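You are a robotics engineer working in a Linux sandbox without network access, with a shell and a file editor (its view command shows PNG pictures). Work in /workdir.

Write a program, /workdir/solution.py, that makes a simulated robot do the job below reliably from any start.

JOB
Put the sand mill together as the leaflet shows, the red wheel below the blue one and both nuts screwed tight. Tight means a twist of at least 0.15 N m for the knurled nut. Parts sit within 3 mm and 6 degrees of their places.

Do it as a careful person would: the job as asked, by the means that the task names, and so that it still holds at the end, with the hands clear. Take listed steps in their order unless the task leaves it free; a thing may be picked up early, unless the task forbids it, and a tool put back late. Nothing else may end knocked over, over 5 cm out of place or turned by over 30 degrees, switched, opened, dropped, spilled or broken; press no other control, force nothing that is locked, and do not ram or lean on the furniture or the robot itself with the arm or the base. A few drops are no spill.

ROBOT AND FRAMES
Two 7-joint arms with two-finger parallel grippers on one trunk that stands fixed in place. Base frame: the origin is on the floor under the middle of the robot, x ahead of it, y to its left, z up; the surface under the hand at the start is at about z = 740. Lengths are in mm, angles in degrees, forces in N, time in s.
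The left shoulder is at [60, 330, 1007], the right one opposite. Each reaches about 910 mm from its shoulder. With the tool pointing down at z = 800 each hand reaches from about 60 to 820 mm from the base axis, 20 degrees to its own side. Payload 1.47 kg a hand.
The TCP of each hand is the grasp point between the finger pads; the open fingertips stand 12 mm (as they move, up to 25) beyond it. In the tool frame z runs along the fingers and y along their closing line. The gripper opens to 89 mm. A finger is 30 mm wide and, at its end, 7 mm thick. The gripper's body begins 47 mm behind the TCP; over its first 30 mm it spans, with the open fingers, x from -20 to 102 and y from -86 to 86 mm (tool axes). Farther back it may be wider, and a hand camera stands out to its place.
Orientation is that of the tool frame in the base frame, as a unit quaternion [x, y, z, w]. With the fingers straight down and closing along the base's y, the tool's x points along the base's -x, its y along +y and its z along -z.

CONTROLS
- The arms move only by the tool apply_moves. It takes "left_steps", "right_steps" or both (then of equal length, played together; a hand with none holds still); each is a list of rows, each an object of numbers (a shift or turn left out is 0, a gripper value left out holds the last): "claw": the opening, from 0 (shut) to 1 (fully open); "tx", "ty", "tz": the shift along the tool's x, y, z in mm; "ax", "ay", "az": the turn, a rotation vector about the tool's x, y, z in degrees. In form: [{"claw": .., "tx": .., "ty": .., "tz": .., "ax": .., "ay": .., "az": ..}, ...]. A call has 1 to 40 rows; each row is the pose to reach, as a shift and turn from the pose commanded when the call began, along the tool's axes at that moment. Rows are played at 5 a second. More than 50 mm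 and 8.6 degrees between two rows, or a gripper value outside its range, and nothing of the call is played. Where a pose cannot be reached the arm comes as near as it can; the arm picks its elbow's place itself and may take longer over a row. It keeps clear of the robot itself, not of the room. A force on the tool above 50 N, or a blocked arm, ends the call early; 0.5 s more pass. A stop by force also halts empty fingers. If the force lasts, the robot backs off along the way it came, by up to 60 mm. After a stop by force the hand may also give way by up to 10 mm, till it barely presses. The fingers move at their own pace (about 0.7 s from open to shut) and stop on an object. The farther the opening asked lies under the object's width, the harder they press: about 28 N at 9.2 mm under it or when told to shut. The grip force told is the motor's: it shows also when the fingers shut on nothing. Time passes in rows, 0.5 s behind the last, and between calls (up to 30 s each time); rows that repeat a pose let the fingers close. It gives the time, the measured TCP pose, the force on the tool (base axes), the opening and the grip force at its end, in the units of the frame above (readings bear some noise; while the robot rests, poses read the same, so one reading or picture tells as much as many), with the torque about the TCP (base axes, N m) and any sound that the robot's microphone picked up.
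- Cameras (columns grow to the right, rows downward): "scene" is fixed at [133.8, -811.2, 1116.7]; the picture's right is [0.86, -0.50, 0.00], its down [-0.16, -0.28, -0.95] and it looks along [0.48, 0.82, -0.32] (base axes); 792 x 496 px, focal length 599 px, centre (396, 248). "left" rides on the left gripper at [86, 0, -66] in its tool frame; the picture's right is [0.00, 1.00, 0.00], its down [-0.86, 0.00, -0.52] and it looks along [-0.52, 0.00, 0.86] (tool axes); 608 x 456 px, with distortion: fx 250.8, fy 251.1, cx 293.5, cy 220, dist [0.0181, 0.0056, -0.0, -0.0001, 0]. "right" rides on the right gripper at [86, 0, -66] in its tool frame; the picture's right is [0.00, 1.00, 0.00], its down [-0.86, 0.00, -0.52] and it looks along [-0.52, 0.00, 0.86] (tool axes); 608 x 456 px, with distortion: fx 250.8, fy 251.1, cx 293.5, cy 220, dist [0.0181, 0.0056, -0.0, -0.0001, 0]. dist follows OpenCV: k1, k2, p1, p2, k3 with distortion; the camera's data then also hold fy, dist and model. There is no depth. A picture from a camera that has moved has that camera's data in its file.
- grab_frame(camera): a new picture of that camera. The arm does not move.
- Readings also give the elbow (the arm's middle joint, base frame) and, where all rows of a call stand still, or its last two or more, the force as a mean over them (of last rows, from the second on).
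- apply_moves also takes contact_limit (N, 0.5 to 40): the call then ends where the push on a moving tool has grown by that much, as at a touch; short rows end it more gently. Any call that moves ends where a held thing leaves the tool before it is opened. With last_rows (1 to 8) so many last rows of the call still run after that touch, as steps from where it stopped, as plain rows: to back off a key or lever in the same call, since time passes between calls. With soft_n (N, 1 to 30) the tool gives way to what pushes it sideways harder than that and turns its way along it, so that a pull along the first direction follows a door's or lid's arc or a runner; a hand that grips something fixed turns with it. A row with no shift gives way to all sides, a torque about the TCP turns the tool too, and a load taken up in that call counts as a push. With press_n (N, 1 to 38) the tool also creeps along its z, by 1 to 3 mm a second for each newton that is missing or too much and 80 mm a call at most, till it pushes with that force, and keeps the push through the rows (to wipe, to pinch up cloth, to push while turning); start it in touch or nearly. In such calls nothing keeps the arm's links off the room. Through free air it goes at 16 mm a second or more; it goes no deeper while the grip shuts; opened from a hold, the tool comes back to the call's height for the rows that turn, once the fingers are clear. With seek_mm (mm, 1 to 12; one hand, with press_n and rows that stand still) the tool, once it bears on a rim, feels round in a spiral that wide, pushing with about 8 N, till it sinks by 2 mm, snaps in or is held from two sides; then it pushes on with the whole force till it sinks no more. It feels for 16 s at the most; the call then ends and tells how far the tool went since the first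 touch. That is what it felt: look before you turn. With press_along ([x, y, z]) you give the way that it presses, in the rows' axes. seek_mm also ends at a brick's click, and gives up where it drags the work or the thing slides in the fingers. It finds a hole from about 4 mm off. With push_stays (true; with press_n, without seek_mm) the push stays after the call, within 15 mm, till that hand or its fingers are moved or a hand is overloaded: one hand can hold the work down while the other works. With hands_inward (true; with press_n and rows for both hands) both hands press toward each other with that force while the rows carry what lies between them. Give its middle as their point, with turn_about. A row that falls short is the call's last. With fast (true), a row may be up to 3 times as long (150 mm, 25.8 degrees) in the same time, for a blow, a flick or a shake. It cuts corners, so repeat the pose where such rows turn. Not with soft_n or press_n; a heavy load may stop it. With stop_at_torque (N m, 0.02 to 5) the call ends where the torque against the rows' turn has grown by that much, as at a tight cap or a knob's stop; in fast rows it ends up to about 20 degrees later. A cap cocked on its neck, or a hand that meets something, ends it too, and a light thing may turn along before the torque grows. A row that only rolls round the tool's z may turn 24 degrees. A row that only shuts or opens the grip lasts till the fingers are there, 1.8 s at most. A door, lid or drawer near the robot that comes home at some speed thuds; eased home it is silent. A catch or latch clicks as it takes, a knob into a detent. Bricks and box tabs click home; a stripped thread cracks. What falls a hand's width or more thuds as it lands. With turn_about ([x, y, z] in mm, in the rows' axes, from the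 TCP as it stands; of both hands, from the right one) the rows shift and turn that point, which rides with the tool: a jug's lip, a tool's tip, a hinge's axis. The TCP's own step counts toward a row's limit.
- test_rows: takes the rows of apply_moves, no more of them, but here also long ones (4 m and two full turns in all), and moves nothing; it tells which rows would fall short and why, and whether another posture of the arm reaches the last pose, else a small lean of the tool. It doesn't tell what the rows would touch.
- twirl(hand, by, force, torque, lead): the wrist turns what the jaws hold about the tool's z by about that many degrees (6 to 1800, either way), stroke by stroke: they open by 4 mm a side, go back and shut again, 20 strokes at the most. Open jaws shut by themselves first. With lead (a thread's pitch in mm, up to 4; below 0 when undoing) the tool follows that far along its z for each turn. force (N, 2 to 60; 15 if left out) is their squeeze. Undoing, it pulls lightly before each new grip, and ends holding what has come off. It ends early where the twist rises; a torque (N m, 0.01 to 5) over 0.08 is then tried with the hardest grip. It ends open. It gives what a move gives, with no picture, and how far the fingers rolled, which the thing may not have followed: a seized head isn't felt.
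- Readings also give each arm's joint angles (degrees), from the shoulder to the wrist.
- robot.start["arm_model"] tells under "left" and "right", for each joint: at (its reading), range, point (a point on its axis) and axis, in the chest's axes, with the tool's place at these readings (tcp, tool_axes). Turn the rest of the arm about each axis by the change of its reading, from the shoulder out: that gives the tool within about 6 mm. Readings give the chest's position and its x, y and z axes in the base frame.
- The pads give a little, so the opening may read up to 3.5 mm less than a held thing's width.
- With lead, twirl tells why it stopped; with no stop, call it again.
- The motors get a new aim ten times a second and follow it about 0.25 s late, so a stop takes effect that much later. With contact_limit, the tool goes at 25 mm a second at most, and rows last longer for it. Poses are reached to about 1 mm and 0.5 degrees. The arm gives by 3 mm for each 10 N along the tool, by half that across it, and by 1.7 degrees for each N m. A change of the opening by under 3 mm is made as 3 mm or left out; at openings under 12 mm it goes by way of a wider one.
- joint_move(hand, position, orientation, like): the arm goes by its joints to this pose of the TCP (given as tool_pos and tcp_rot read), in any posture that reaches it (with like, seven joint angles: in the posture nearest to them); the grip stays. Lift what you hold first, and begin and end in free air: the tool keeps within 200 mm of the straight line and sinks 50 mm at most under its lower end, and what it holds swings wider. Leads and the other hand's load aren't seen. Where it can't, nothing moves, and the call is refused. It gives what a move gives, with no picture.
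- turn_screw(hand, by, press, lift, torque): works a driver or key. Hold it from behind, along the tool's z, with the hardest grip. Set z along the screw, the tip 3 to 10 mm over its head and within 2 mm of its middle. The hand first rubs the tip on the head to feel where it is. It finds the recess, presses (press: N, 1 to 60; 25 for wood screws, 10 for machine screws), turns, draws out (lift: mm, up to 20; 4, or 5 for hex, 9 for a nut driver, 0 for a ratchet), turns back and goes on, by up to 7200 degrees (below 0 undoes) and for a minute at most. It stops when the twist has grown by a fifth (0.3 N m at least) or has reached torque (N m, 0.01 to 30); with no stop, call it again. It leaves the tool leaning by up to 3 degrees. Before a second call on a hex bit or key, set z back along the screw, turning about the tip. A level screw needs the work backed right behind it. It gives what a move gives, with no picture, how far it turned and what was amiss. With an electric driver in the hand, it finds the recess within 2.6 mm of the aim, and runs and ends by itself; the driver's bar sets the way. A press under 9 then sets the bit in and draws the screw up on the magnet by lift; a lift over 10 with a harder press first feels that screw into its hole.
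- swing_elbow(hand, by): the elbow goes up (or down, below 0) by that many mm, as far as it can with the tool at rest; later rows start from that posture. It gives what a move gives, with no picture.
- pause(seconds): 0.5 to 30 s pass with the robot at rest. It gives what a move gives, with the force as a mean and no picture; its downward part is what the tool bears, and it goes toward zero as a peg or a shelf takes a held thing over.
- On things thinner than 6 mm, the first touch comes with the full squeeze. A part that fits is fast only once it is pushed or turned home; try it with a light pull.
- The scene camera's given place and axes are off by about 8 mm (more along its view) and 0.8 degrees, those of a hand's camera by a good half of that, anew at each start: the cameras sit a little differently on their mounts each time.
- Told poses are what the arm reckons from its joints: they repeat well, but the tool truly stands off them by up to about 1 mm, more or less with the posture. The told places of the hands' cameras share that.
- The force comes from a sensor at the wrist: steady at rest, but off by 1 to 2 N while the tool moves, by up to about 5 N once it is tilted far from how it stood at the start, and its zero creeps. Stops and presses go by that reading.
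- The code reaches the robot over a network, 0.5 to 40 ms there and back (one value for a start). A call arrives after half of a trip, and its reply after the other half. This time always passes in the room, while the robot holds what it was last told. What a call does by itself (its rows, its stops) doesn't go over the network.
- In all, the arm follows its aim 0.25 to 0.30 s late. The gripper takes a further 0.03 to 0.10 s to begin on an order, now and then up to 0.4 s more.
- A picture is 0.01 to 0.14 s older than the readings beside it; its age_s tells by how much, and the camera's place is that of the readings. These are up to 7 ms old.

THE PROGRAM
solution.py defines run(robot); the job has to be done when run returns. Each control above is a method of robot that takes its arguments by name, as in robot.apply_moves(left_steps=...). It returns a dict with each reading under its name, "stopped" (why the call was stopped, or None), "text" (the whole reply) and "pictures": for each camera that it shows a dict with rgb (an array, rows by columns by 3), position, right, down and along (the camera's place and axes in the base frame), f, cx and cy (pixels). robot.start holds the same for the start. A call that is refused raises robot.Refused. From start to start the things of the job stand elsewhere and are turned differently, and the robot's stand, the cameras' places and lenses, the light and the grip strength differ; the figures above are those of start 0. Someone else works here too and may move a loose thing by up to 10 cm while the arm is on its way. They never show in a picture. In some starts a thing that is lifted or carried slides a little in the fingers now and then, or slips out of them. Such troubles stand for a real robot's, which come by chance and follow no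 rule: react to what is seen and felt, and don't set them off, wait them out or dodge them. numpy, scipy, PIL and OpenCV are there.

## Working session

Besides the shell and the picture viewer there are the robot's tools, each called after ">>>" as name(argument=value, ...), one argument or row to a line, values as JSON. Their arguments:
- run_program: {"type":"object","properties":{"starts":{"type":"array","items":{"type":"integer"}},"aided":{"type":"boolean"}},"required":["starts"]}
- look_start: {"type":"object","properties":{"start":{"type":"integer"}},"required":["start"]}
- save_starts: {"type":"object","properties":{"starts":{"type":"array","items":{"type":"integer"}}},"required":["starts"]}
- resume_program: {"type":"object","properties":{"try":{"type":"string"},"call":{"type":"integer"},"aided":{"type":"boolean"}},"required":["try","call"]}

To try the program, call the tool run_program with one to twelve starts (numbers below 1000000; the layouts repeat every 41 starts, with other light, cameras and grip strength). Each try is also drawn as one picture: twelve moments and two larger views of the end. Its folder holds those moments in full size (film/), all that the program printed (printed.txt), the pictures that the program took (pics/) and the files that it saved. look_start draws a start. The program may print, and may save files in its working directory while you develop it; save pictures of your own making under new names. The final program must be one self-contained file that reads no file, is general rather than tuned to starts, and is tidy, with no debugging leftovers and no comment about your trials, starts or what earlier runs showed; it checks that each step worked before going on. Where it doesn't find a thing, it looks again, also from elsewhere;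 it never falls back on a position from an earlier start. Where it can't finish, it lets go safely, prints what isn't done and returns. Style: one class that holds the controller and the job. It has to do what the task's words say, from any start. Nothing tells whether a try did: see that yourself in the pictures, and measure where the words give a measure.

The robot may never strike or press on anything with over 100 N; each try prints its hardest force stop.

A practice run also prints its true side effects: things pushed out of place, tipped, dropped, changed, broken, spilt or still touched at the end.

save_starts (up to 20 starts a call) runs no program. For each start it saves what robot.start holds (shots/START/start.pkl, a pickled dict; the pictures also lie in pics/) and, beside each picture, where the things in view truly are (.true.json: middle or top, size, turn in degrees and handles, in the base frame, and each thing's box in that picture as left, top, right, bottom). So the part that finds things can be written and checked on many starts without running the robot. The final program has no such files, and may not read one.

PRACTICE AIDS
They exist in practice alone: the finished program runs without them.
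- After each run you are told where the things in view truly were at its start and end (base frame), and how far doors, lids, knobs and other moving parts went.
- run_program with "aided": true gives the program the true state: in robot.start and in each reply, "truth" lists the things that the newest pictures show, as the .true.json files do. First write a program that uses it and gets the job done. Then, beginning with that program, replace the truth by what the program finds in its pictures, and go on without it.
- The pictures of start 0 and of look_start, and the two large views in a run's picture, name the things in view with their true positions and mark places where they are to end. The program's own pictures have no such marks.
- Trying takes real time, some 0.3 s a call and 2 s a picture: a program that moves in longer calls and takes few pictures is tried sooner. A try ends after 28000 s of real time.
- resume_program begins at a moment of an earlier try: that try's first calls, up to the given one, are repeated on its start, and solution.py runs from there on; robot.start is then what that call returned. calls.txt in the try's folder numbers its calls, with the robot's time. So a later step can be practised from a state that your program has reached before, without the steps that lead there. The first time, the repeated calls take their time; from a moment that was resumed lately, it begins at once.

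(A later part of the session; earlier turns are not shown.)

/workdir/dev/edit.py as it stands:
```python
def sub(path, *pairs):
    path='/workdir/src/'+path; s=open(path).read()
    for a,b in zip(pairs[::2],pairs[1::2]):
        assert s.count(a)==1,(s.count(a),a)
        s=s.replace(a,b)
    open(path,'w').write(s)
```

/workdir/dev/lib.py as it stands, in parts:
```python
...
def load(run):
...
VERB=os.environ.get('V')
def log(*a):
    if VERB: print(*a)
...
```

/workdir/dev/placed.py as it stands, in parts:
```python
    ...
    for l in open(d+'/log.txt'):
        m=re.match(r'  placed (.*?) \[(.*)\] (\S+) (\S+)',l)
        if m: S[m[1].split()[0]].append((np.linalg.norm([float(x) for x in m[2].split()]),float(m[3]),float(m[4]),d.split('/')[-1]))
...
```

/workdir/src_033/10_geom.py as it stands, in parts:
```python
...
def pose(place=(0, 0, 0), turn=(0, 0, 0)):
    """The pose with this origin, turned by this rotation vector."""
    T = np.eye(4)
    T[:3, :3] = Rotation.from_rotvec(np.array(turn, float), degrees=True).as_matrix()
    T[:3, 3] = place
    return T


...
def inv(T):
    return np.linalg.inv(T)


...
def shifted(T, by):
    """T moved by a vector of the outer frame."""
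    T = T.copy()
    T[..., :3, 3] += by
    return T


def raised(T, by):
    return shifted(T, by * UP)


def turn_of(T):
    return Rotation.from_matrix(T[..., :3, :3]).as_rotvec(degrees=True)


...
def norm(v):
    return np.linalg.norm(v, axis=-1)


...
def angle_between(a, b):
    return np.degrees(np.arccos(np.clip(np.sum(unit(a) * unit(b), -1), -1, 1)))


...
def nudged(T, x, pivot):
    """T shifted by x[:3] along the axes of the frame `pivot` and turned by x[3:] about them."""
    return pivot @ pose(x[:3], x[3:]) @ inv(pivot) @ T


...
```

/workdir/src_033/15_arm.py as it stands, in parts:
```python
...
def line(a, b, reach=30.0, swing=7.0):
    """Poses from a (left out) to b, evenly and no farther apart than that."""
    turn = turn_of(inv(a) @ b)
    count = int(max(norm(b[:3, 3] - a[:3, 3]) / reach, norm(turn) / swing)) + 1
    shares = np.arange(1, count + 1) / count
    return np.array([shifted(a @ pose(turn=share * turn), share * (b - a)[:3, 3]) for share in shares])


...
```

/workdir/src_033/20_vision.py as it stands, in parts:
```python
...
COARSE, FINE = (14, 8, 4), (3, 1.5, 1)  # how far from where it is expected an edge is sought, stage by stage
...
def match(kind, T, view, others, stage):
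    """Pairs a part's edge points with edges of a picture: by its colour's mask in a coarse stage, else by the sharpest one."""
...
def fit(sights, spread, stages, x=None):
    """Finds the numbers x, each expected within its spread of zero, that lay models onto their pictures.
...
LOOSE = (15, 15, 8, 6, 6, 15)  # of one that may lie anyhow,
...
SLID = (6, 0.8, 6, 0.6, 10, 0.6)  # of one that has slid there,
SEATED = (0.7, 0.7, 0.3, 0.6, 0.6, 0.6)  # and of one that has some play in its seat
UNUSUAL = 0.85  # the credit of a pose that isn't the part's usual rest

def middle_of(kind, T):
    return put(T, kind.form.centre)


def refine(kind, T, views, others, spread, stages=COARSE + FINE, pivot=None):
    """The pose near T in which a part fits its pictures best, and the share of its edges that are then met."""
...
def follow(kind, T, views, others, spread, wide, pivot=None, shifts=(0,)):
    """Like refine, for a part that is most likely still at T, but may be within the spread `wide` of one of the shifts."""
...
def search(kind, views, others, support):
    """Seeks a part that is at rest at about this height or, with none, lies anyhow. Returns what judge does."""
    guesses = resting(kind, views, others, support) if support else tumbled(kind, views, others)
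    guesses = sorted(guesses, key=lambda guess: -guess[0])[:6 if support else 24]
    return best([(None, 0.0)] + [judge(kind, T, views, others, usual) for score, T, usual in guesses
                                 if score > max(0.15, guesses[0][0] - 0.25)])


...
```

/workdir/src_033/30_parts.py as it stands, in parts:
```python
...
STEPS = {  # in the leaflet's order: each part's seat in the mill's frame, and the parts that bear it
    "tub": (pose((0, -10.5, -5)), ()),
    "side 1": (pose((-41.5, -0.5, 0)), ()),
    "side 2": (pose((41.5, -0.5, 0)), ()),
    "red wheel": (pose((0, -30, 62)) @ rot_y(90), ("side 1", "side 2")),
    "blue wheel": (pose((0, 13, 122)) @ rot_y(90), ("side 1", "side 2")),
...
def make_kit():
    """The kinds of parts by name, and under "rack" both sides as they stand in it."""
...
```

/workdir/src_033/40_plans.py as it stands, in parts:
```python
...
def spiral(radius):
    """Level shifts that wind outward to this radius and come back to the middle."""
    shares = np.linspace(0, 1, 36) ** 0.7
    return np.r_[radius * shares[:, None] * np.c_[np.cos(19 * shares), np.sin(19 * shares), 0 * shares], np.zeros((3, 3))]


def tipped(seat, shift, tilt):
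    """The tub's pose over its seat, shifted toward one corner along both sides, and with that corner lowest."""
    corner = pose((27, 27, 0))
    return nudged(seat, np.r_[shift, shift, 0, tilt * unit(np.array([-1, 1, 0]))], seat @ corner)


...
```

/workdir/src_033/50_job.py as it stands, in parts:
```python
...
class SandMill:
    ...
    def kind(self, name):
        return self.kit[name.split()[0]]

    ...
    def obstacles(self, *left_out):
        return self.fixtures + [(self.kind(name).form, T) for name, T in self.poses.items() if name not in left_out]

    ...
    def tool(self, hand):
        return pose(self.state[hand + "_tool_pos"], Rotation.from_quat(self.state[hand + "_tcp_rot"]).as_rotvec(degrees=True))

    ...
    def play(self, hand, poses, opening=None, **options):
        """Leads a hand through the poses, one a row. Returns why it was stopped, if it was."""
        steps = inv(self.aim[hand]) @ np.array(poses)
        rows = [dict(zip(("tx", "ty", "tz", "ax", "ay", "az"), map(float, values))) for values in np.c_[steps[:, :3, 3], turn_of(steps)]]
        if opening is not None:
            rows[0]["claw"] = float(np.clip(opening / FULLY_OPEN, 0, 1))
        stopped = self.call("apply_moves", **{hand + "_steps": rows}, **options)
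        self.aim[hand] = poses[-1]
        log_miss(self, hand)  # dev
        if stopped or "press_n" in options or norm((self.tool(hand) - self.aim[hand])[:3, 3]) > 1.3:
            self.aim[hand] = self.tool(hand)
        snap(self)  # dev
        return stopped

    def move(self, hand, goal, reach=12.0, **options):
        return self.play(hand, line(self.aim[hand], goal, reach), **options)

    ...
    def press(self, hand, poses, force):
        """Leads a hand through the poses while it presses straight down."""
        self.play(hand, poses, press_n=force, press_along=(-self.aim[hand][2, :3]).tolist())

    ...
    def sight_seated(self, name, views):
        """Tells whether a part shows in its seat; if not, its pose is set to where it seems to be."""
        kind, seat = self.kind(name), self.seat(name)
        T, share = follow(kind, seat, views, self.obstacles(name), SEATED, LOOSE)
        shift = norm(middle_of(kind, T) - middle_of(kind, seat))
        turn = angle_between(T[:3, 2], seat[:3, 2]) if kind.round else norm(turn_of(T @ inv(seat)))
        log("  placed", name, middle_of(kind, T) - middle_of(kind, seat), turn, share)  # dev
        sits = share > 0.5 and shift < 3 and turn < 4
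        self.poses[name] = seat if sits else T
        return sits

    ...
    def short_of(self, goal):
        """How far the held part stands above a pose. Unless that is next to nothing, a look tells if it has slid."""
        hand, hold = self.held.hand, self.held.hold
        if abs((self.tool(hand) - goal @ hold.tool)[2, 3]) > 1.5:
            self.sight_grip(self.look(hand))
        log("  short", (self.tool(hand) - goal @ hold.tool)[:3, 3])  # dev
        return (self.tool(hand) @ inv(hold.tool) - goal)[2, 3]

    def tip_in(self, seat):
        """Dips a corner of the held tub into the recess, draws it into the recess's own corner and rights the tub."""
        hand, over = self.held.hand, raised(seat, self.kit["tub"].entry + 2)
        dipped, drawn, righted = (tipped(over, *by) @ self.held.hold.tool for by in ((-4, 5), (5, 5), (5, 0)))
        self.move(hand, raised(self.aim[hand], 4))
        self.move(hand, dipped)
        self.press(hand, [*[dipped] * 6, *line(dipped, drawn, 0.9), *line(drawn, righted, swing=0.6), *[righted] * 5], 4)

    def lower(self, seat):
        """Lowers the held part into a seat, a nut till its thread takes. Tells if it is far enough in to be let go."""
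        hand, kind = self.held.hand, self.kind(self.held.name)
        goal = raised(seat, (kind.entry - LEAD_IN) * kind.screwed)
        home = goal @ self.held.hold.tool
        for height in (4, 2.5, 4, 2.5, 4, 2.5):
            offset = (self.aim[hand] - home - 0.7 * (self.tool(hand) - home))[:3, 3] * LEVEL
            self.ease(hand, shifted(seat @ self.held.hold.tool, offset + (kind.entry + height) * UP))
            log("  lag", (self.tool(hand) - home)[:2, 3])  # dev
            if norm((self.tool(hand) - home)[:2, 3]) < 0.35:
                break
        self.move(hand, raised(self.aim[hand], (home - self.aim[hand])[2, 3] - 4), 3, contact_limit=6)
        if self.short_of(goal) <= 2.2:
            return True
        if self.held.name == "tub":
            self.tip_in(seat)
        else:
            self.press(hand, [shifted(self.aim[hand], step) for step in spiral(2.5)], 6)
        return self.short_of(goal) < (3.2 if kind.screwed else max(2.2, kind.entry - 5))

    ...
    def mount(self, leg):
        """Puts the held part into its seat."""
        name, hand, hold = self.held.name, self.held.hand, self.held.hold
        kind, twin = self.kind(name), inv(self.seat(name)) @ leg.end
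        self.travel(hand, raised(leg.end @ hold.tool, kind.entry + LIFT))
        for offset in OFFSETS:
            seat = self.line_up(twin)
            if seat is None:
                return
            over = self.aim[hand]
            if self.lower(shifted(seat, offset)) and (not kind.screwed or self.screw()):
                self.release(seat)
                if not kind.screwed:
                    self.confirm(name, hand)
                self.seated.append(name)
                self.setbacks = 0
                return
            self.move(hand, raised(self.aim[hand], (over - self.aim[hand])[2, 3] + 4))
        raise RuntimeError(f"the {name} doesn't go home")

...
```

```bash
cd /workdir && cat > dev/t_tub.py <<'EOF'
"""t_tub.py run... : the tub's pose in the mill from all later views that show it"""
from lib import *
kit=make_kit(); tub=kit['tub']
for run in sys.argv[1:]:
    d=load(run); out=[]
    idx=[i for i,p in enumerate(d['pics']) if 'side 2' not in d['snap'][p['call']]['seated'] or 'red wheel' not in d['snap'][p['call']]['seated']]
    first=[i for i in idx if 'tub' in d['snap'][d['pics'][i]['call']]['seated']]
    if not first: continue
    idx=[first[0]-1]+first
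    views=[];B0=None
    for i in idx:
        call=d['pics'][i]['call']; s=d['snap'].get(call+1,d['snap'][call]); v=d['view'](i)
        B=s['poses']['base']
        if norm(v.pose[:3,3]-B[:3,3])>330 or norm((v.tool-B)[:2,3])>110: continue
        if B0 is None: B0=B
        M=B0@inv(B); v.pose=M@v.pose; v.tool=M@v.tool
        oth=[(kit[n.split()[0]].form,M@T) for n,T in s['poses'].items() if n!='tub']
        h=d['snap'][call]['held'] and (s['held'] or d['snap'][call]['held'])
        if h and h.hand==v.hand: oth.append((kit[h.name.split()[0]].form,v.tool@inv(h.hold.tool)))
        v.oth=oth; v.call=call; views.append(v)
    seat=B0@STEPS['tub'][0]; pivot=seat@pose(tub.form.centre)
    def go(vs,spread=(3,3,3,5,5,2)):
        x,share=fit(lambda x:[(tub,nudged(seat,x,pivot),v,v.pose,v.oth) for v in vs],spread,FINE+FINE)
        return x,share
    print(run,len(views),'all',*go(views),' first',*go(views[:1]))
    if VERB:
        for v in views: print('   ',v.call,*go([v]))
EOF
cd dev && V=1 python3 t_tub.py 033_start3 && python3 t_tub.py $(ls ../runs | grep -E "^(033|027|028|029|030)_")
```

```text
033_start3 10 all [ 0.85 -0.53  1.79  0.07 -5.59 -0.1 ] 0.8416063497566626  first [ 0.03 -0.62  0.88 -0.02 -5.07  0.05] 0.9805353699154469
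    94 [ 0.03 -0.62  0.88 -0.02 -5.07  0.05] 0.9805353699154469
    106 [ 0.4  -0.85 -0.38  0.37 -4.18 -0.08] 0.8386539491985205
    108 [ 0.67 -0.81  0.34 -0.4  -4.91  0.01] 0.8523948759574217
    114 [-0.6  -0.54 -0.07  0.86 -1.78 -0.32] 0.8838539671272866
    127 [0. 0. 0. 0. 0. 0.] 0.0
    129 [0. 0. 0. 0. 0. 0.] 0.0
    135 [-0.09 -0.69  0.16  0.34 -1.48 -1.21] 0.8281887556395228
    148 [ 0.27  1.49 -1.17  0.48 -3.41  0.09] 0.9313773314718357
    150 [ 0.21  0.87  0.29  1.   -3.06  0.37] 0.8027561362449281
    160 [-0.7   0.62  0.31  0.68  0.77  0.73] 0.6334112979943544
027_start17 10 all [-0.36 -0.49 -0.09  0.31 -1.33 -0.22] 0.8636683771589554  first [-0.87 -0.64 -0.1   0.19 -0.4  -0.06] 0.8222625112502785
027_start19 10 all [-0.27 -0.41  0.38 -1.2   0.72 -0.23] 0.7151250936721014  first [-0.22 -0.56 -0.69 -0.08 -1.77  0.06] 0.8844902570726895
027_start20 10 all [ 0.34  0.21 -0.41 -0.27 -0.06 -0.14] 0.8786564032894948  first [ 0.18  0.46 -0.1   0.45  0.04 -0.11] 0.855738394982393
027_start21 10 all [ 0.66 -0.27 -0.41  0.31 -2.05  0.07] 0.7991501142156358  first [ 0.33 -0.27 -0.69  0.09 -0.21  0.16] 0.8359750185322637
027_start23 7 all [ 0.37  0.15  0.2   0.09 -1.63  0.21] 0.861151017929883  first [0.01 0.04 1.03 0.51 0.18 0.34] 0.7986165684480756
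027_start25 13 all [-0.34 -0.15 -0.38  0.09 -0.54 -0.01] 0.837582050959613  first [-0.46 -0.52  0.11  0.21 -0.19 -0.  ] 0.9711364411155414
027_start26 10 all [ 0.94 -0.25 -0.19  0.54 -1.53 -0.12] 0.8644737904148794  first [ 0.67 -0.92 -0.38  0.2   0.23 -0.06] 0.8249551569748409
027_start28 10 all [ 0.71  0.42  0.23 -0.47 -0.6  -0.31] 0.8472773423980331  first [ 0.16  0.47  0.04 -0.09 -0.19 -0.32] 0.8358409126886498
028_start21 10 all [-0.51 -0.54  0.01  0.1  -0.37 -0.14] 0.8525355690064786  first [-1.02 -0.58 -0.24  0.32  0.04  0.03] 0.848331306993398
028_start30 10 all [ 0.81  0.29 -0.45 -0.5  -1.1   0.01] 0.8257690340129522  first [ 0.62  0.31 -0.57 -0.08  0.17 -0.03] 0.8549087917033059
028_start31 10 all [ 0.82 -0.07  0.17  0.99 -1.7   0.19] 0.8376752977829245  first [ 0.57 -0.3   0.52  0.04 -0.03  0.06] 0.815054204500794
028_start32 10 all [ 0.99  0.52 -0.19 -0.38 -1.11 -0.05] 0.8571115536385817  first [ 0.64  0.61 -0.02 -0.35  0.09  0.  ] 0.840839921525579
028_start33 13 all [-0.99 -0.3  -0.26  0.5   1.6  -0.12] 0.8056623967452301  first [-0.23 -0.75 -0.08  0.15  0.17 -0.04] 0.8443126582071957
028_start35 10 all [ 0.27  0.17 -0.17 -0.38 -0.58 -0.19] 0.861841640390391  first [ 0.03  0.41  0.12  0.05  0.06 -0.21] 0.8373324382903374
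028_start37 10 all [-0.55 -0.42 -0.51 -0.29 -0.03  0.1 ] 0.7560038007345491  first [ 0.6  -0.26  0.54  0.31 -3.69  0.37] 0.7306114986782635
028_start38 10 all [ 0.83  0.98 -1.25  3.14 -0.77 -0.15] 0.8471803659003552  first [ 0.72  0.64 -0.49  0.03  0.21 -0.04] 0.8483386600011671
030_start11 9 all [-0.4  -0.33 -0.63  0.47 -0.6  -0.05] 0.8901726819507984  first [-0.63 -0.49 -0.22  0.04  0.02 -0.12] 0.8995032855997191
030_start24 11 all [-0.07  0.34  0.09 -0.2   0.84  0.15] 0.6740692225028688  first [ 0.87  0.57 -0.38 -0.19  0.26  0.03] 0.8432973633101861
030_start30 8 all [ 0.47 -0.26 -0.14  0.49 -1.02 -0.14] 0.8782700812130279  first [ 0.26 -0.7   0.02 -0.12  0.11  0.02] 0.8504116793781004
030_start4 49 all [-0.03 -0.01  0.21  1.03 -0.17  0.02] 0.849305594280508  first [ 0.26 -0.3  -0.25  0.1  -0.72 -0.11] 0.8228073557784579
030_start5 1 all [-0.55  0.72  0.06 -0.08  0.03 -0.02] 0.8276413083290249  first [-0.55  0.72  0.06 -0.08  0.03 -0.02] 0.8276413083290249
030_start8 8 all [-0.77  0.27 -0.28 -0.64  1.5  -0.15] 0.9101546023269106  first [-0.62  1.12 -0.36 -0.15  0.05 -0.03] 0.8404534488067674
033_start11 10 all [ 0.68  0.94 -0.94  3.3  -1.09 -0.08] 0.8135333718958829  first [ 0.32  0.54 -0.19 -0.19  0.06 -0.01] 0.9428564090501286
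033_start13 10 all [-0.44 -0.43 -0.39 -0.28 -0.85 -0.16] 0.8138069803088578  first [-0.96 -0.48 -0.3  -0.08  0.06 -0.06] 0.8325056591021069
033_start2 10 all [-0.04  0.05  0.08  0.03 -2.3   0.01] 0.8154450349966997  first [-1.02  0.06 -0.6  -0.1  -0.43 -0.07] 0.8009443533856013
033_start21 10 all [-0.45 -0.45 -0.2   0.5  -0.85 -0.18] 0.8334557644395705  first [-0.93 -0.58 -0.2   0.16 -0.12  0.04] 0.8411683196708651
033_start24 14 all [ 0.52  0.23 -0.37 -0.11 -0.34  0.04] 0.8197790162036561  first [ 0.68  0.27 -0.41  0.18  0.15 -0.01] 0.831942617275476
033_start3 10 all [ 0.85 -0.53  1.79  0.07 -5.59 -0.1 ] 0.8416063497566626  first [ 0.03 -0.62  0.88 -0.02 -5.07  0.05] 0.9805353699154469
033_start39 10 all [ 0.46 -0.17  0.05  0.66 -0.97 -0.13] 0.8431972919962117  first [ 0.28 -0.98 -0.24 -0.05  0.07 -0.06] 0.834318891962512
033_start5 11 all [-0.04  0.23 -0.18  1.06 -3.25  0.21] 0.8434265143832314  first [-0.72 -0.03  0.37 -0.1  -0.08  0.11] 0.8202385257534007
033_start7 14 all [ 0.91  0.15 -0.38 -0.51 -2.5  -0.17] 0.7868907080223979  first [ 0.33  0.12 -0.3  -0.15 -0.21 -0.22] 0.9285869979282049
033_start8 11 all [ 0.03  0.4  -0.49 -0.41 -3.57  0.22] 0.8157507108872175  first [-0.61  1.13 -0.33  0.1   0.11 -0.06] 0.8281962479371598
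```

```bash
cd /workdir && cat > dev/t_glance.py <<'EOF'
"""t_glance.py run... : wide fits on the first glance after each placing"""
from lib import *
import re,collections
kit=make_kit(); S=collections.defaultdict(list)
for run in sys.argv[1:]:
    d=load(run); L=open(f'/workdir/runs/{run}/log.txt').read().split('\n'); calls=[p['call'] for p in d['pics']]
    for k,l in enumerate(L):
        m=re.match(r'  placed (.*?) \[',l)
        if not m: continue
        looks=[j for j in range(k-5,k) if ' look ' in L[j]]
        if not looks or 'apply_moves' not in L[looks[-1]-1]: continue
        if any('placed' in L[j] for j in range(looks[-1],k)): continue
        call=int(re.search(r'#(\d+)',L[looks[-1]])[1]); v=d['view'](calls.index(call)); name=m[1]; kind=kit[name.split()[0]]
        s=d['snap'].get(call+1,d['snap'][call]); seat=s['poses']['base']@STEPS[name][0]
        oth=[(kit[n.split()[0]].form,T) for n,T in s['poses'].items() if n!=name]
        a=refine(kind,seat,[v],oth,SEATED,FINE)
        T,share=refine(kind,seat,[v],oth,(3,3,3,5,5,2),FINE+FINE)
        shift = norm(middle_of(kind, T) - middle_of(kind, seat))
        turn = angle_between(T[:3, 2], seat[:3, 2]) if kind.round else norm(turn_of(T @ inv(seat)))
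        S[name.split()[0]].append((shift,turn,share,a[1],run,call))
for n,L in S.items():
    A=np.array([l[:4] for l in L]); print(n,len(L),'shift',np.percentile(A[:,0],(50,90,100)).round(1),'turn',np.percentile(A[:,1],(50,90,100)).round(1),'gain',np.percentile(A[:,2]-A[:,3],(50,90,100)).round(2))
    for l in L:
        if l[0]>2 or l[1]>2.5 or l[2]-l[3]>0.05: print('      ',np.round(l[:4],2),*l[4:])
EOF
cd dev && time python3 t_glance.py $(ls ../runs | grep -E "^(033|027|028|029|030|024|025)_")
```

```text
tub 55 shift [0.9 1.9 4.3] turn [0.3 3.  5.4] gain [0.01 0.2  0.37]
       [4.32 1.64 0.65 0.37] 024_start8 110
       [2.28 5.22 0.84 0.49] 025_start10 118
       [2.34 5.27 0.83 0.62] 025_start8 98
       [2.51 5.41 0.83 0.46] 025_start8 126
       [1.86 5.33 0.84 0.51] 025_start8 154
       [2.43 0.5  0.97 0.72] 025_start8 201
       [0.91 1.78 0.88 0.69] 027_start19 148
       [0.85 3.74 0.74 0.98] 028_start37 66
       [1.08 5.07 0.98 0.89] 033_start3 94
side 78 shift [0.5 0.9 1. ] turn [0.2 0.3 0.4] gain [0.   0.02 0.07]
       [0.96 0.24 0.97 0.9 ] 027_start23 131
       [0.97 0.22 0.96 0.89] 033_start3 114
red 32 shift [1.8 2.2 2.4] turn [0.3 0.5 0.8] gain [0.05 0.1  0.14]
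       [1.74 0.34 0.85 0.79] 024_start10 150
       [1.4  0.07 0.92 0.83] 024_start11 134
       [2.23 0.38 0.9  0.89] 024_start12 156
       [1.59 0.46 0.89 0.82] 024_start6 127
       [2.   0.34 0.73 0.67] 027_start21 199
       [1.99 0.11 0.95 0.85] 027_start25 238
       [2.44 0.24 0.87 0.86] 027_start28 205
       [1.75 0.34 0.86 0.8 ] 028_start21 139
       [1.55 0.1  0.84 0.78] 028_start30 127
       [2.06 0.51 0.93 0.92] 028_start31 155
       [1.97 0.17 0.93 0.88] 028_start32 179
       [1.93 0.83 0.86 0.77] 028_start33 123
       [2.08 0.23 0.85 0.78] 033_start2 167
       [2.34 0.21 0.93 0.79] 033_start24 159
       [2.08 0.37 0.85 0.86] 033_start3 160
       [2.02 0.07 0.82 0.74] 033_start39 139
       [1.91 0.71 0.9  0.83] 033_start5 127
       [2.2  0.36 0.85 0.75] 033_start7 148
       [1.68 0.41 0.93 0.8 ] 033_start8 146
blue 32 shift [1.6 2.  2.3] turn [0.2 0.4 0.6] gain [0.04 0.12 0.17]
       [1.66 0.15 0.88 0.83] 024_start0 147
       [2.03 0.33 0.87 0.85] 024_start16 194
       [2.25 0.44 0.87 0.7 ] 027_start17 261
       [1.8  0.22 0.92 0.82] 027_start20 253
       [1.74 0.44 0.9  0.83] 027_start21 253
       [1.87 0.17 0.9  0.77] 027_start28 265
       [1.61 0.28 0.88 0.76] 028_start21 161
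       [1.09 0.37 0.85 0.8 ] 028_start38 194
       [1.6  0.17 0.88 0.83] 033_start13 167
       [1.75 0.28 0.91 0.79] 033_start21 167
       [1.34 0.46 0.84 0.74] 033_start24 186
       [2.09 0.26 0.9  0.88] 033_start5 147
       [2.09 0.58 0.86 0.85] 033_start8 165
bridge 31 shift [0.6 0.9 1.2] turn [0.2 0.4 0.7] gain [-0.    0.    0.02]
nut 12 shift [0.7 1.  1. ] turn [1.1 1.3 1.4] gain [0.   0.   0.02]
funnel 20 shift [0.8 1.3 1.4] turn [0.3 1.  2.2] gain [0.   0.01 0.02]
sieve 18 shift [0.9 1.4 1.6] turn [0.4 1.1 1.2] gain [0.   0.01 0.01]
real	0m50.534s
user	0m48.074s
sys	0m1.181s
```

```bash
cd /workdir && sed -e 's/T,share=refine(kind,seat,\[v\],oth,(3,3,3,5,5,2),FINE+FINE)/T,share=follow(kind,seat,[v],oth,(1,1,1.5,5,5,1),LOOSE)/' -e 's/if l\[0\]>2 or l\[1\]>2.5 or l\[2\]-l\[3\]>0.05/if l[0]>2 or l[1]>1.5/' dev/t_glance.py > dev/t_glance2.py && cd dev && time python3 t_glance2.py $(ls ../runs | grep -E "^(033|027|028|029|030|024|025)_")
```

```text
tub 55 shift [0.8 1.6 4.8] turn [0.3 1.4 5.5] gain [0.   0.2  0.37]
       [4.83 0.48 0.69 0.37] 024_start8 110
       [2.49 5.24 0.85 0.49] 025_start10 118
       [2.08 4.91 0.82 0.62] 025_start8 98
       [2.57 5.55 0.83 0.46] 025_start8 126
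       [1.01 1.95 0.75 0.51] 025_start8 154
       [2.28 0.78 0.97 0.72] 025_start8 201
       [0.88 1.77 0.9  0.69] 027_start19 148
       [0.95 5.03 0.98 0.89] 033_start3 94
side 78 shift [0.4 0.7 0.9] turn [0.2 0.3 0.4] gain [0.   0.01 0.02]
red 32 shift [0.8 2.8 3.8] turn [0.2 0.7 1.3] gain [0.01 0.09 0.14]
       [2.55 0.54 0.86 0.85] 024_start16 174
       [2.83 0.69 0.89 0.8 ] 028_start21 139
       [3.38 1.29 0.9  0.77] 028_start33 123
       [2.99 0.21 0.91 0.91] 028_start35 139
       [3.81 1.32 0.91 0.86] 033_start3 160
       [2.56 0.74 0.91 0.83] 033_start5 127
       [2.43 0.55 0.94 0.8 ] 033_start8 146
blue 32 shift [0.7 2.3 3.4] turn [0.2 0.4 0.5] gain [0.01 0.11 0.2 ]
       [3.35 0.4  0.9  0.7 ] 027_start17 261
       [2.48 0.37 0.94 0.82] 027_start20 253
       [3.28 0.23 0.92 0.77] 027_start28 265
       [2.34 0.36 0.87 0.76] 028_start21 161
       [2.16 0.22 0.88 0.82] 028_start31 181
bridge 31 shift [0.5 0.8 1.1] turn [0.2 0.4 0.7] gain [-0.    0.    0.02]
nut 12 shift [0.6 0.9 1.1] turn [1.1 1.4 1.4] gain [0.   0.   0.02]
funnel 20 shift [0.6 0.8 1. ] turn [0.3 0.8 1.5] gain [0.   0.01 0.02]
       [0.83 1.51 0.98 0.98] 024_start0 256
       [0.82 1.53 1.   0.98] 033_start2 314
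sieve 18 shift [0.8 1.2 1.6] turn [0.4 1.1 1.1] gain [0.   0.   0.01]
real	0m50.792s
user	0m47.978s
sys	0m0.975s
```

```bash
cd /workdir && sed -i -e 's/(1,1,1.5,5,5,1)/(0.7,0.7,0.3,5,5,0.6)/' dev/t_glance2.py && cd dev && time python3 t_glance2.py $(ls ../runs | grep -E "^(033|027|028|029|030|024|025)_")
```

```text
tub 55 shift [0.7 1.9 4.8] turn [0.4 1.8 5.5] gain [0.   0.2  0.37]
       [4.83 0.48 0.69 0.37] 024_start8 110
       [2.49 5.24 0.85 0.49] 025_start10 118
       [2.47 5.38 0.84 0.62] 025_start8 98
       [2.57 5.55 0.83 0.46] 025_start8 126
       [2.03 5.4  0.84 0.51] 025_start8 154
       [2.07 1.5  0.93 0.72] 025_start8 201
       [0.82 2.04 0.89 0.69] 027_start19 148
       [0.66 4.8  0.98 0.89] 033_start3 94
side 78 shift [0.3 0.6 0.8] turn [0.2 0.3 0.4] gain [0.   0.   0.01]
red 32 shift [0.8 2.5 3.4] turn [0.2 0.4 1.3] gain [0.   0.09 0.14]
       [2.39 0.22 0.88 0.79] 024_start10 150
       [2.55 0.54 0.86 0.85] 024_start16 174
       [2.79 0.41 0.94 0.85] 027_start25 238
       [3.38 1.29 0.9  0.77] 028_start33 123
       [3.28 0.45 0.86 0.75] 033_start7 148
       [2.43 0.55 0.94 0.8 ] 033_start8 146
blue 32 shift [0.5 2.3 3.4] turn [0.2 0.4 0.5] gain [0.   0.11 0.2 ]
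       [3.35 0.4  0.9  0.7 ] 027_start17 261
       [2.48 0.37 0.94 0.82] 027_start20 253
       [3.28 0.23 0.92 0.77] 027_start28 265
       [2.34 0.36 0.87 0.76] 028_start21 161
       [2.16 0.22 0.88 0.82] 028_start31 181
bridge 31 shift [0.4 0.8 1. ] turn [0.2 0.4 0.6] gain [-0.  0.  0.]
nut 12 shift [0.6 0.9 1. ] turn [1.1 1.4 1.5] gain [0.   0.02 0.05]
funnel 20 shift [0.5 0.7 1. ] turn [0.3 1.2 2.1] gain [-0.    0.    0.02]
       [0.65 2.12 0.98 0.98] 024_start0 256
sieve 18 shift [0.8 1.2 1.6] turn [0.4 1.  1.2] gain [0.   0.   0.01]
real	0m48.697s
user	0m47.426s
sys	0m0.785s
```

```bash
cd /workdir && cat dev/edit.py && python3 - <<'EOF'
import sys; sys.path.insert(0,'dev')
from edit import sub
sub('src/50_job.py',
'''        """Dips a corner of the held tub into the recess, draws it into the recess's own corner and rights the tub."""
        hand, over = self.held.hand, raised(seat, self.kit["tub"].entry + 2)
        dipped, drawn, righted = (tipped(over, *by) @ self.held.hold.tool for by in ((-4, 5), (5, 5), (5, 0)))
        self.move(hand, raised(self.aim[hand], 4))
        self.move(hand, dipped)
        self.press(hand, [*[dipped] * 6, *line(dipped, drawn, 0.9), *line(drawn, righted, swing=0.6), *[righted] * 5], 4)
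''',
'''        """Dips a corner of the held tub into the recess, draws it into the recess's own corner and rights the tub.

        Tells if the tub is then far enough in to be let go.
        """
        hand, over = self.held.hand, raised(seat, self.kit["tub"].entry + 2)
        dipped, drawn, righted = (tipped(over, *by) @ self.held.hold.tool for by in ((-4, 5), (5, 5), (5, 0)))
        way = [*line(dipped, drawn, 0.9), *line(drawn, righted, swing=0.6)]
        self.move(hand, dipped)
        self.press(hand, [dipped] * 6 + way + [righted] * 5, 4)
        return self.short_of(seat) < 2.2
''',
'''        if self.held.name == "tub":
            self.tip_in(seat)
        else:
            self.press(hand, [shifted(self.aim[hand], step) for step in spiral(2.5)], 6)
''',
'''        self.press(hand, [shifted(self.aim[hand], step) for step in spiral(2.5)], 6)
''',
'''        kind, twin = self.kind(name), inv(self.seat(name)) @ leg.end
''',
'''        kind, twin = self.kind(name), inv(self.seat(name)) @ leg.end
        insert = self.tip_in if name == "tub" else self.lower
''',
'if self.lower(shifted(seat, offset)) and','if insert(shifted(seat, offset)) and',
'follow(kind, seat, views, self.obstacles(name), SEATED, LOOSE)','follow(kind, seat, views, self.obstacles(name), COCKED, LOOSE)')
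sub('src/20_vision.py',
'''SEATED = (0.7, 0.7, 0.3, 0.6, 0.6, 0.6)  # and of one that has some play in its seat
''',
'''SEATED = (0.7, 0.7, 0.3, 0.6, 0.6, 0.6)  # of one that has some play in its seat,
COCKED = (0.7, 0.7, 0.3, 5, 5, 0.6)  # and of one that may have caught on its seat's rim
''')
EOF
./build.sh final && awk 'length>120 {print FILENAME": "FNR": "length}' src/*.py | wc -l; grep -v '# dev$' src/*.py -n | awk -F: '{l=$0; sub(/^[^:]*:[^:]*:/,"",l); if(length(l)>120) print $0}'
```

```text
def sub(path, *pairs):
    path='/workdir/src/'+path; s=open(path).read()
    for a,b in zip(pairs[::2],pairs[1::2]):
        assert s.count(a)==1,(s.count(a),a)
        s=s.replace(a,b)
    open(path,'w').write(s)
1760 solution.py
68
src/10_geom.py:167:            edges.append(edge_samples(lift(loop, span[0]), lift(loop, span[1]), lift(out, 0), lift(np.roll(out, 1, 0), 0), False))
src/10_geom.py:175:                edges.append(edge_samples(spin(loop[off_axis], a), spin(ahead[off_axis], a), spin(out[off_axis], a - step / 2),
src/10_geom.py:186:        cv2.fillPoly(inside, [np.round((loop - corner) / grain * 16).astype(np.int32)], int(index == 0 or not span), shift=4)
src/10_geom.py:187:    field = grain * (cv2.distanceTransform(1 - inside, cv2.DIST_L2, 5) - cv2.distanceTransform(inside, cv2.DIST_L2, 5) + inside)
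src/15_arm.py:35:    """Joint angles for tool poses, with the third joint at `swivel`, and how strained each is (infinite if out of reach)."""
src/15_arm.py:46:        slopes = np.concatenate([np.cross(axes, T[:, None, :3, 3] - points) / 300, np.cross(axes, T[:, None, :3, 2])], 2)[:, free]
src/15_arm.py:58:        1 - slack / 45, (q[:, 0] - 58) / 12, (np.abs(q[:, 6]) - 145) / 25, (np.abs(q[:, 4]) - 60) / 60, (25 - q[:, 5]) / 15, (35 - q[:, 3]) / 20))
src/15_arm.py:63:    """The arm's postures for tool poses: with the elbow upright, or swung aside where that spares the wrist its stop."""
src/15_arm.py:98:            beads((0,), [(-18, -105), (18, -105), (18, -135), (-18, -135)], 36, 20), beads((-38,), [(0, -96), (0, -110)], 21, 14),
src/15_arm.py:132:    """For rows of joint angles, how far each ball of the tool and of the forearm stays from the obstacles and the table."""
src/20_vision.py:140:    """Pairs a part's edge points with edges of a picture: by its colour's mask in a coarse stage, else by the sharpest one."""
src/20_vision.py:146:        offset, found = mask_edges(mask_of(view, kind.colours), edge, reach) if coarse else colour_edges(view, edge, reach)
src/20_vision.py:149:    return Record(points=edge.points[found], normal=edge.normal[found], goal=(edge.pixels + offset[:, None] * edge.normal)[found],
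src/20_vision.py:163:        matches = [match(kind, T, variant(view, pose=camera), others, stage) for kind, T, view, camera, others in sights(x)]
src/20_vision.py:181:    return x, weight[np.abs(miss + slopes @ change) < np.maximum(1.0, 1.5 * scale)].sum() / sum(m.total for m in matches)
src/20_vision.py:210:    """Like refine, for a part that is most likely still at T, but may be within the spread `wide` of one of the shifts."""
src/20_vision.py:259:    seen = np.array([np.mean(in_picture(view, project(view, points)) & ~blocked(view.pose[:3, 3], points, others, -3, 2.5))
src/20_vision.py:277:        score += (pick(mask, pixels) * seen).mean(1) - (pick(mask, ring) * in_picture(view, ring)).mean(1) * seen.mean(1)
src/20_vision.py:309:            poses = shifted(np.repeat(spun(turns) @ rest, len(shifts), 0), np.tile(shifts, (len(turns), 1)) + (*place[:2], support))
src/20_vision.py:370:    x, share = fit(sights, [8, 8, 12, 0.6, 0.6, 0.6] + [20, 20, 10] * len(things), stages, np.r_[fix, np.zeros(3 * len(things))])
src/30_parts.py:17:SOUGHT = ("red wheel", "blue wheel", "tub", "bridge", "funnel", "sieve", "side 1", "side 2", "nut 1", "nut 2")  # the plainest first
src/30_parts.py:20:def make_kind(colours, solids, rests=(EYE,), holds=(), twins=(EYE,), entry=0.0, period=360, ways=1, level=False, screwed=False):
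src/30_parts.py:28:    rests = [shifted(rest, -put(rest, form.centre) * (1, 1, 0) - UP * put(rest, form.edges[:, :3])[:, 2].min()) for rest in rests]
src/30_parts.py:50:        return [(y + 7.5, top), (y + 3.5, top - 8), (y + 3.5, bottom), (y - 3.5, bottom), (y - 3.5, top - 8), (y - 7.5, top)]
src/30_parts.py:76:            ("wood",), [solid([oblong(150, 155, 12.5), oblong(55.4, 55.4, at=(0, -10.5))] + slots, (-22, 0), creases=(1,)),
src/30_parts.py:78:            (EYE,), pinches(pose((0, 25.5, -9)) @ rot_z(90), 70.8, slight, both, spare=5.2), period=90, ways=4, level=True),
src/30_parts.py:82:            pinches(pose((0, 21, 124)), 65, slight, both) + pinches(pose((0, 8, 134)) @ rot_z(90), 12, (-45,), both, 3.0)
src/30_parts.py:94:            ("black",), [turned((0, 0), (7.2, 0), (7.2, 3), (12.4, 3), (12.4, 13), (0, 13))], (EYE, rot_y(90), rot_y(180)),
src/30_parts.py:101:            (EYE, rot_y(69), rot_y(88), rot_y(180)), pinches(height(44), 55, slight + steep) + pinches(under(60), 55, any_lean),
src/30_parts.py:105:            (EYE, rot_y(82), rot_y(180)), pinches(height(10), 58, slight) + pinches(under(19), 58, any_lean), any_yaw, entry=9)}
src/30_parts.py:111:            + [hold for lean in (30, 50, 70, 90) for hold in pinches(rot_y(lean) @ height(-12), 55.6, (0,), both, 4.0)], np.r_[rolls, rolls @ rot_x(180)],
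src/30_parts.py:125:            shape(block((-260, -16, -22), (-100, 104, -16)), block((-250, 0, -22), (-110, 8, 23)), block((-250, 82, -22), (-110, 90, 23))),
src/40_plans.py:7:    """The step from a hold back to where the fingers are clear of the part: before it is taken, or once it is seated."""
src/40_plans.py:14:    return np.r_[radius * shares[:, None] * np.c_[np.cos(19 * shares), np.sin(19 * shares), 0 * shares], np.zeros((3, 3))]
src/40_plans.py:53:    """For each hold on a part at pose T: how hard it is for the arm (infinite if it can't be), and the part's easiest twin."""
src/40_plans.py:58:    cost = np.where(tilt < (4 if seated and kind.screwed else 72), (tilt / 35) ** 2 + [hold.cost for hold in holds], np.inf)
src/40_plans.py:72:    """The first leg of the easiest way for a part from pose `start` to its seat, if need be by way of stops on the table.
src/40_plans.py:81:    cost = np.array([[table[0] for table in row] for row in tables]) + whim * np.random.random((len(poses), 2, len(holds)))
src/40_plans.py:94:    return Record(effort=total[0], hand=HANDS[side], hold=holds[k], start=tables[0][side][1][k], end=tables[end][side][1][k],
src/40_plans.py:114:            yaws = (0,) if kind.round and abs(rest[2, 2]) > 0.99 else range(0, kind.period, 40 if kind.period == 360 else 30)
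src/40_plans.py:120:    """How strained the arms would be over the seats that leave them least choice, for each of these poses of the base."""
src/40_plans.py:137:    """The shortest shift of the base that brings all seats within reach and has fewest loose parts in its way, or None."""
src/40_plans.py:166:        nodes += [nudged(end, x, pose(end[:3, 3])) for x in np.random.normal((0, 0, 50, 0, 0, 0), (70, 70, 50, 10, 10, 15), (scattered, 6))]
src/40_plans.py:167:    nodes += [pose((x, arm.side * y, 1150), (0, 0, yaw)) @ DOWN for x, y in ((350, 430), (400, 100)) for yaw in (-90, 90, 180)]
src/40_plans.py:179:        return T[:, :3, 3], np.c_[room(arm, q, balls, obstacles).min(1), (placed(balls, T)[..., 2] - balls[:, 3]).min(1) - TABLE]
src/50_job.py:5:SURVEYS = (((400, 400, 1070, -20), (540, 400, 1070, -70), (620, 220, 1070, -40), (590, 110, 1070, 20), (420, 130, 1070, 0)),
src/50_job.py:6:           ((340, 470, 1100, 70), (560, 500, 1060, 120), (630, 300, 1070, 180), (560, 30, 1070, 110), (350, 60, 1090, 150)))
src/50_job.py:49:        return name in self.seated and (self.kind(name).screwed or any(name in STEPS[other][1] for other in self.seated))
src/50_job.py:73:        return pose(self.state[hand + "_tool_pos"], Rotation.from_quat(self.state[hand + "_tcp_rot"]).as_rotvec(degrees=True))
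src/50_job.py:85:        rows = [dict(zip(("tx", "ty", "tz", "ax", "ay", "az"), map(float, values))) for values in np.c_[steps[:, :3, 3], turn_of(steps)]]
src/50_job.py:114:        """Goes by the joints to a pose, into the posture that the plans are made for; in halves if the robot won't at once."""
src/50_job.py:135:        routes = (route(self.arms[hand], self.aim[hand], self.state[hand + "_joint angles"], goal, balls, self.obstacles(), *care)
src/50_job.py:181:            for k in sorted({np.abs(rolls - roll).argmin() for roll in (-120, 0, 120)}, key=lambda k: -self.arms[hand].side * rolls[k]):
src/50_job.py:187:        """Finds how a hand's camera sits on its mount. Of several guesses at the things in view, the best one is returned."""
src/50_job.py:196:        """Finds the base, the rack with the sides and the leaflet, and sets the cameras right by them. Tells if it did."""
src/50_job.py:223:        """Seeks the parts whose places aren't known, and from near by those that don't show plainly. Tells if all are known."""
src/50_job.py:238:                close = views + [view for hand in self.free_hands() for view in self.study(hand, middle_of(kind, T), 120)]
src/50_job.py:254:        self.ground = cv2.convexHull(np.vstack([put(T, form.cloud)[:, :2] for form, T in self.obstacles()]).astype(np.float32))
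src/50_job.py:261:        """Sets the mill's pose to what the views show of it, or of its bare base. Tells if it shows near where it was."""
src/50_job.py:267:            return [(self.kind(name), moved @ self.poses[name], view, view.pose, others) for name, view, others in pairs]
src/50_job.py:282:            T, share = refine(self.kind(bearer), self.poses[bearer], [view], self.obstacles(bearer) + hiding, SEATED, FINE)
src/50_job.py:356:        """The next leg of a part's way to its seat or, given shapes `aside`, to a free place away from them; or None."""
src/50_job.py:372:        poses = shifted(poses, 13 * np.sign(poses[:, 2, :1].round(2)) * poses[:, :3, 0])  # the tips' lower corner touches
src/50_job.py:448:        """Brings the held part by sight to just over its seat. Returns the seat; None if the part has slid in the fingers."""
src/50_job.py:478:        self.press(hand, [*[dipped] * 6, *line(dipped, drawn, 0.9), *line(drawn, righted, swing=0.6), *[righted] * 5], 4)
src/50_job.py:561:        """Draws the base nearer if its seats lie out of reach; what lies in its way is first put aside. Tells if it had to."""
src/50_job.py:624:        """Does the actions in turn till one meets with trouble. Returns the last one's result, or None after trouble."""Traceback (most recent call last):
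  File "<stdin>", line 3, in <module>
  File "/workdir/dev/edit.py", line 2, in sub
    path='/workdir/src/'+path; s=open(path).read()
                                 ~~~~^^^^^^
FileNotFoundError: [Errno 2] No such file or directory: '/workdir/src/src/50_job.py'
```

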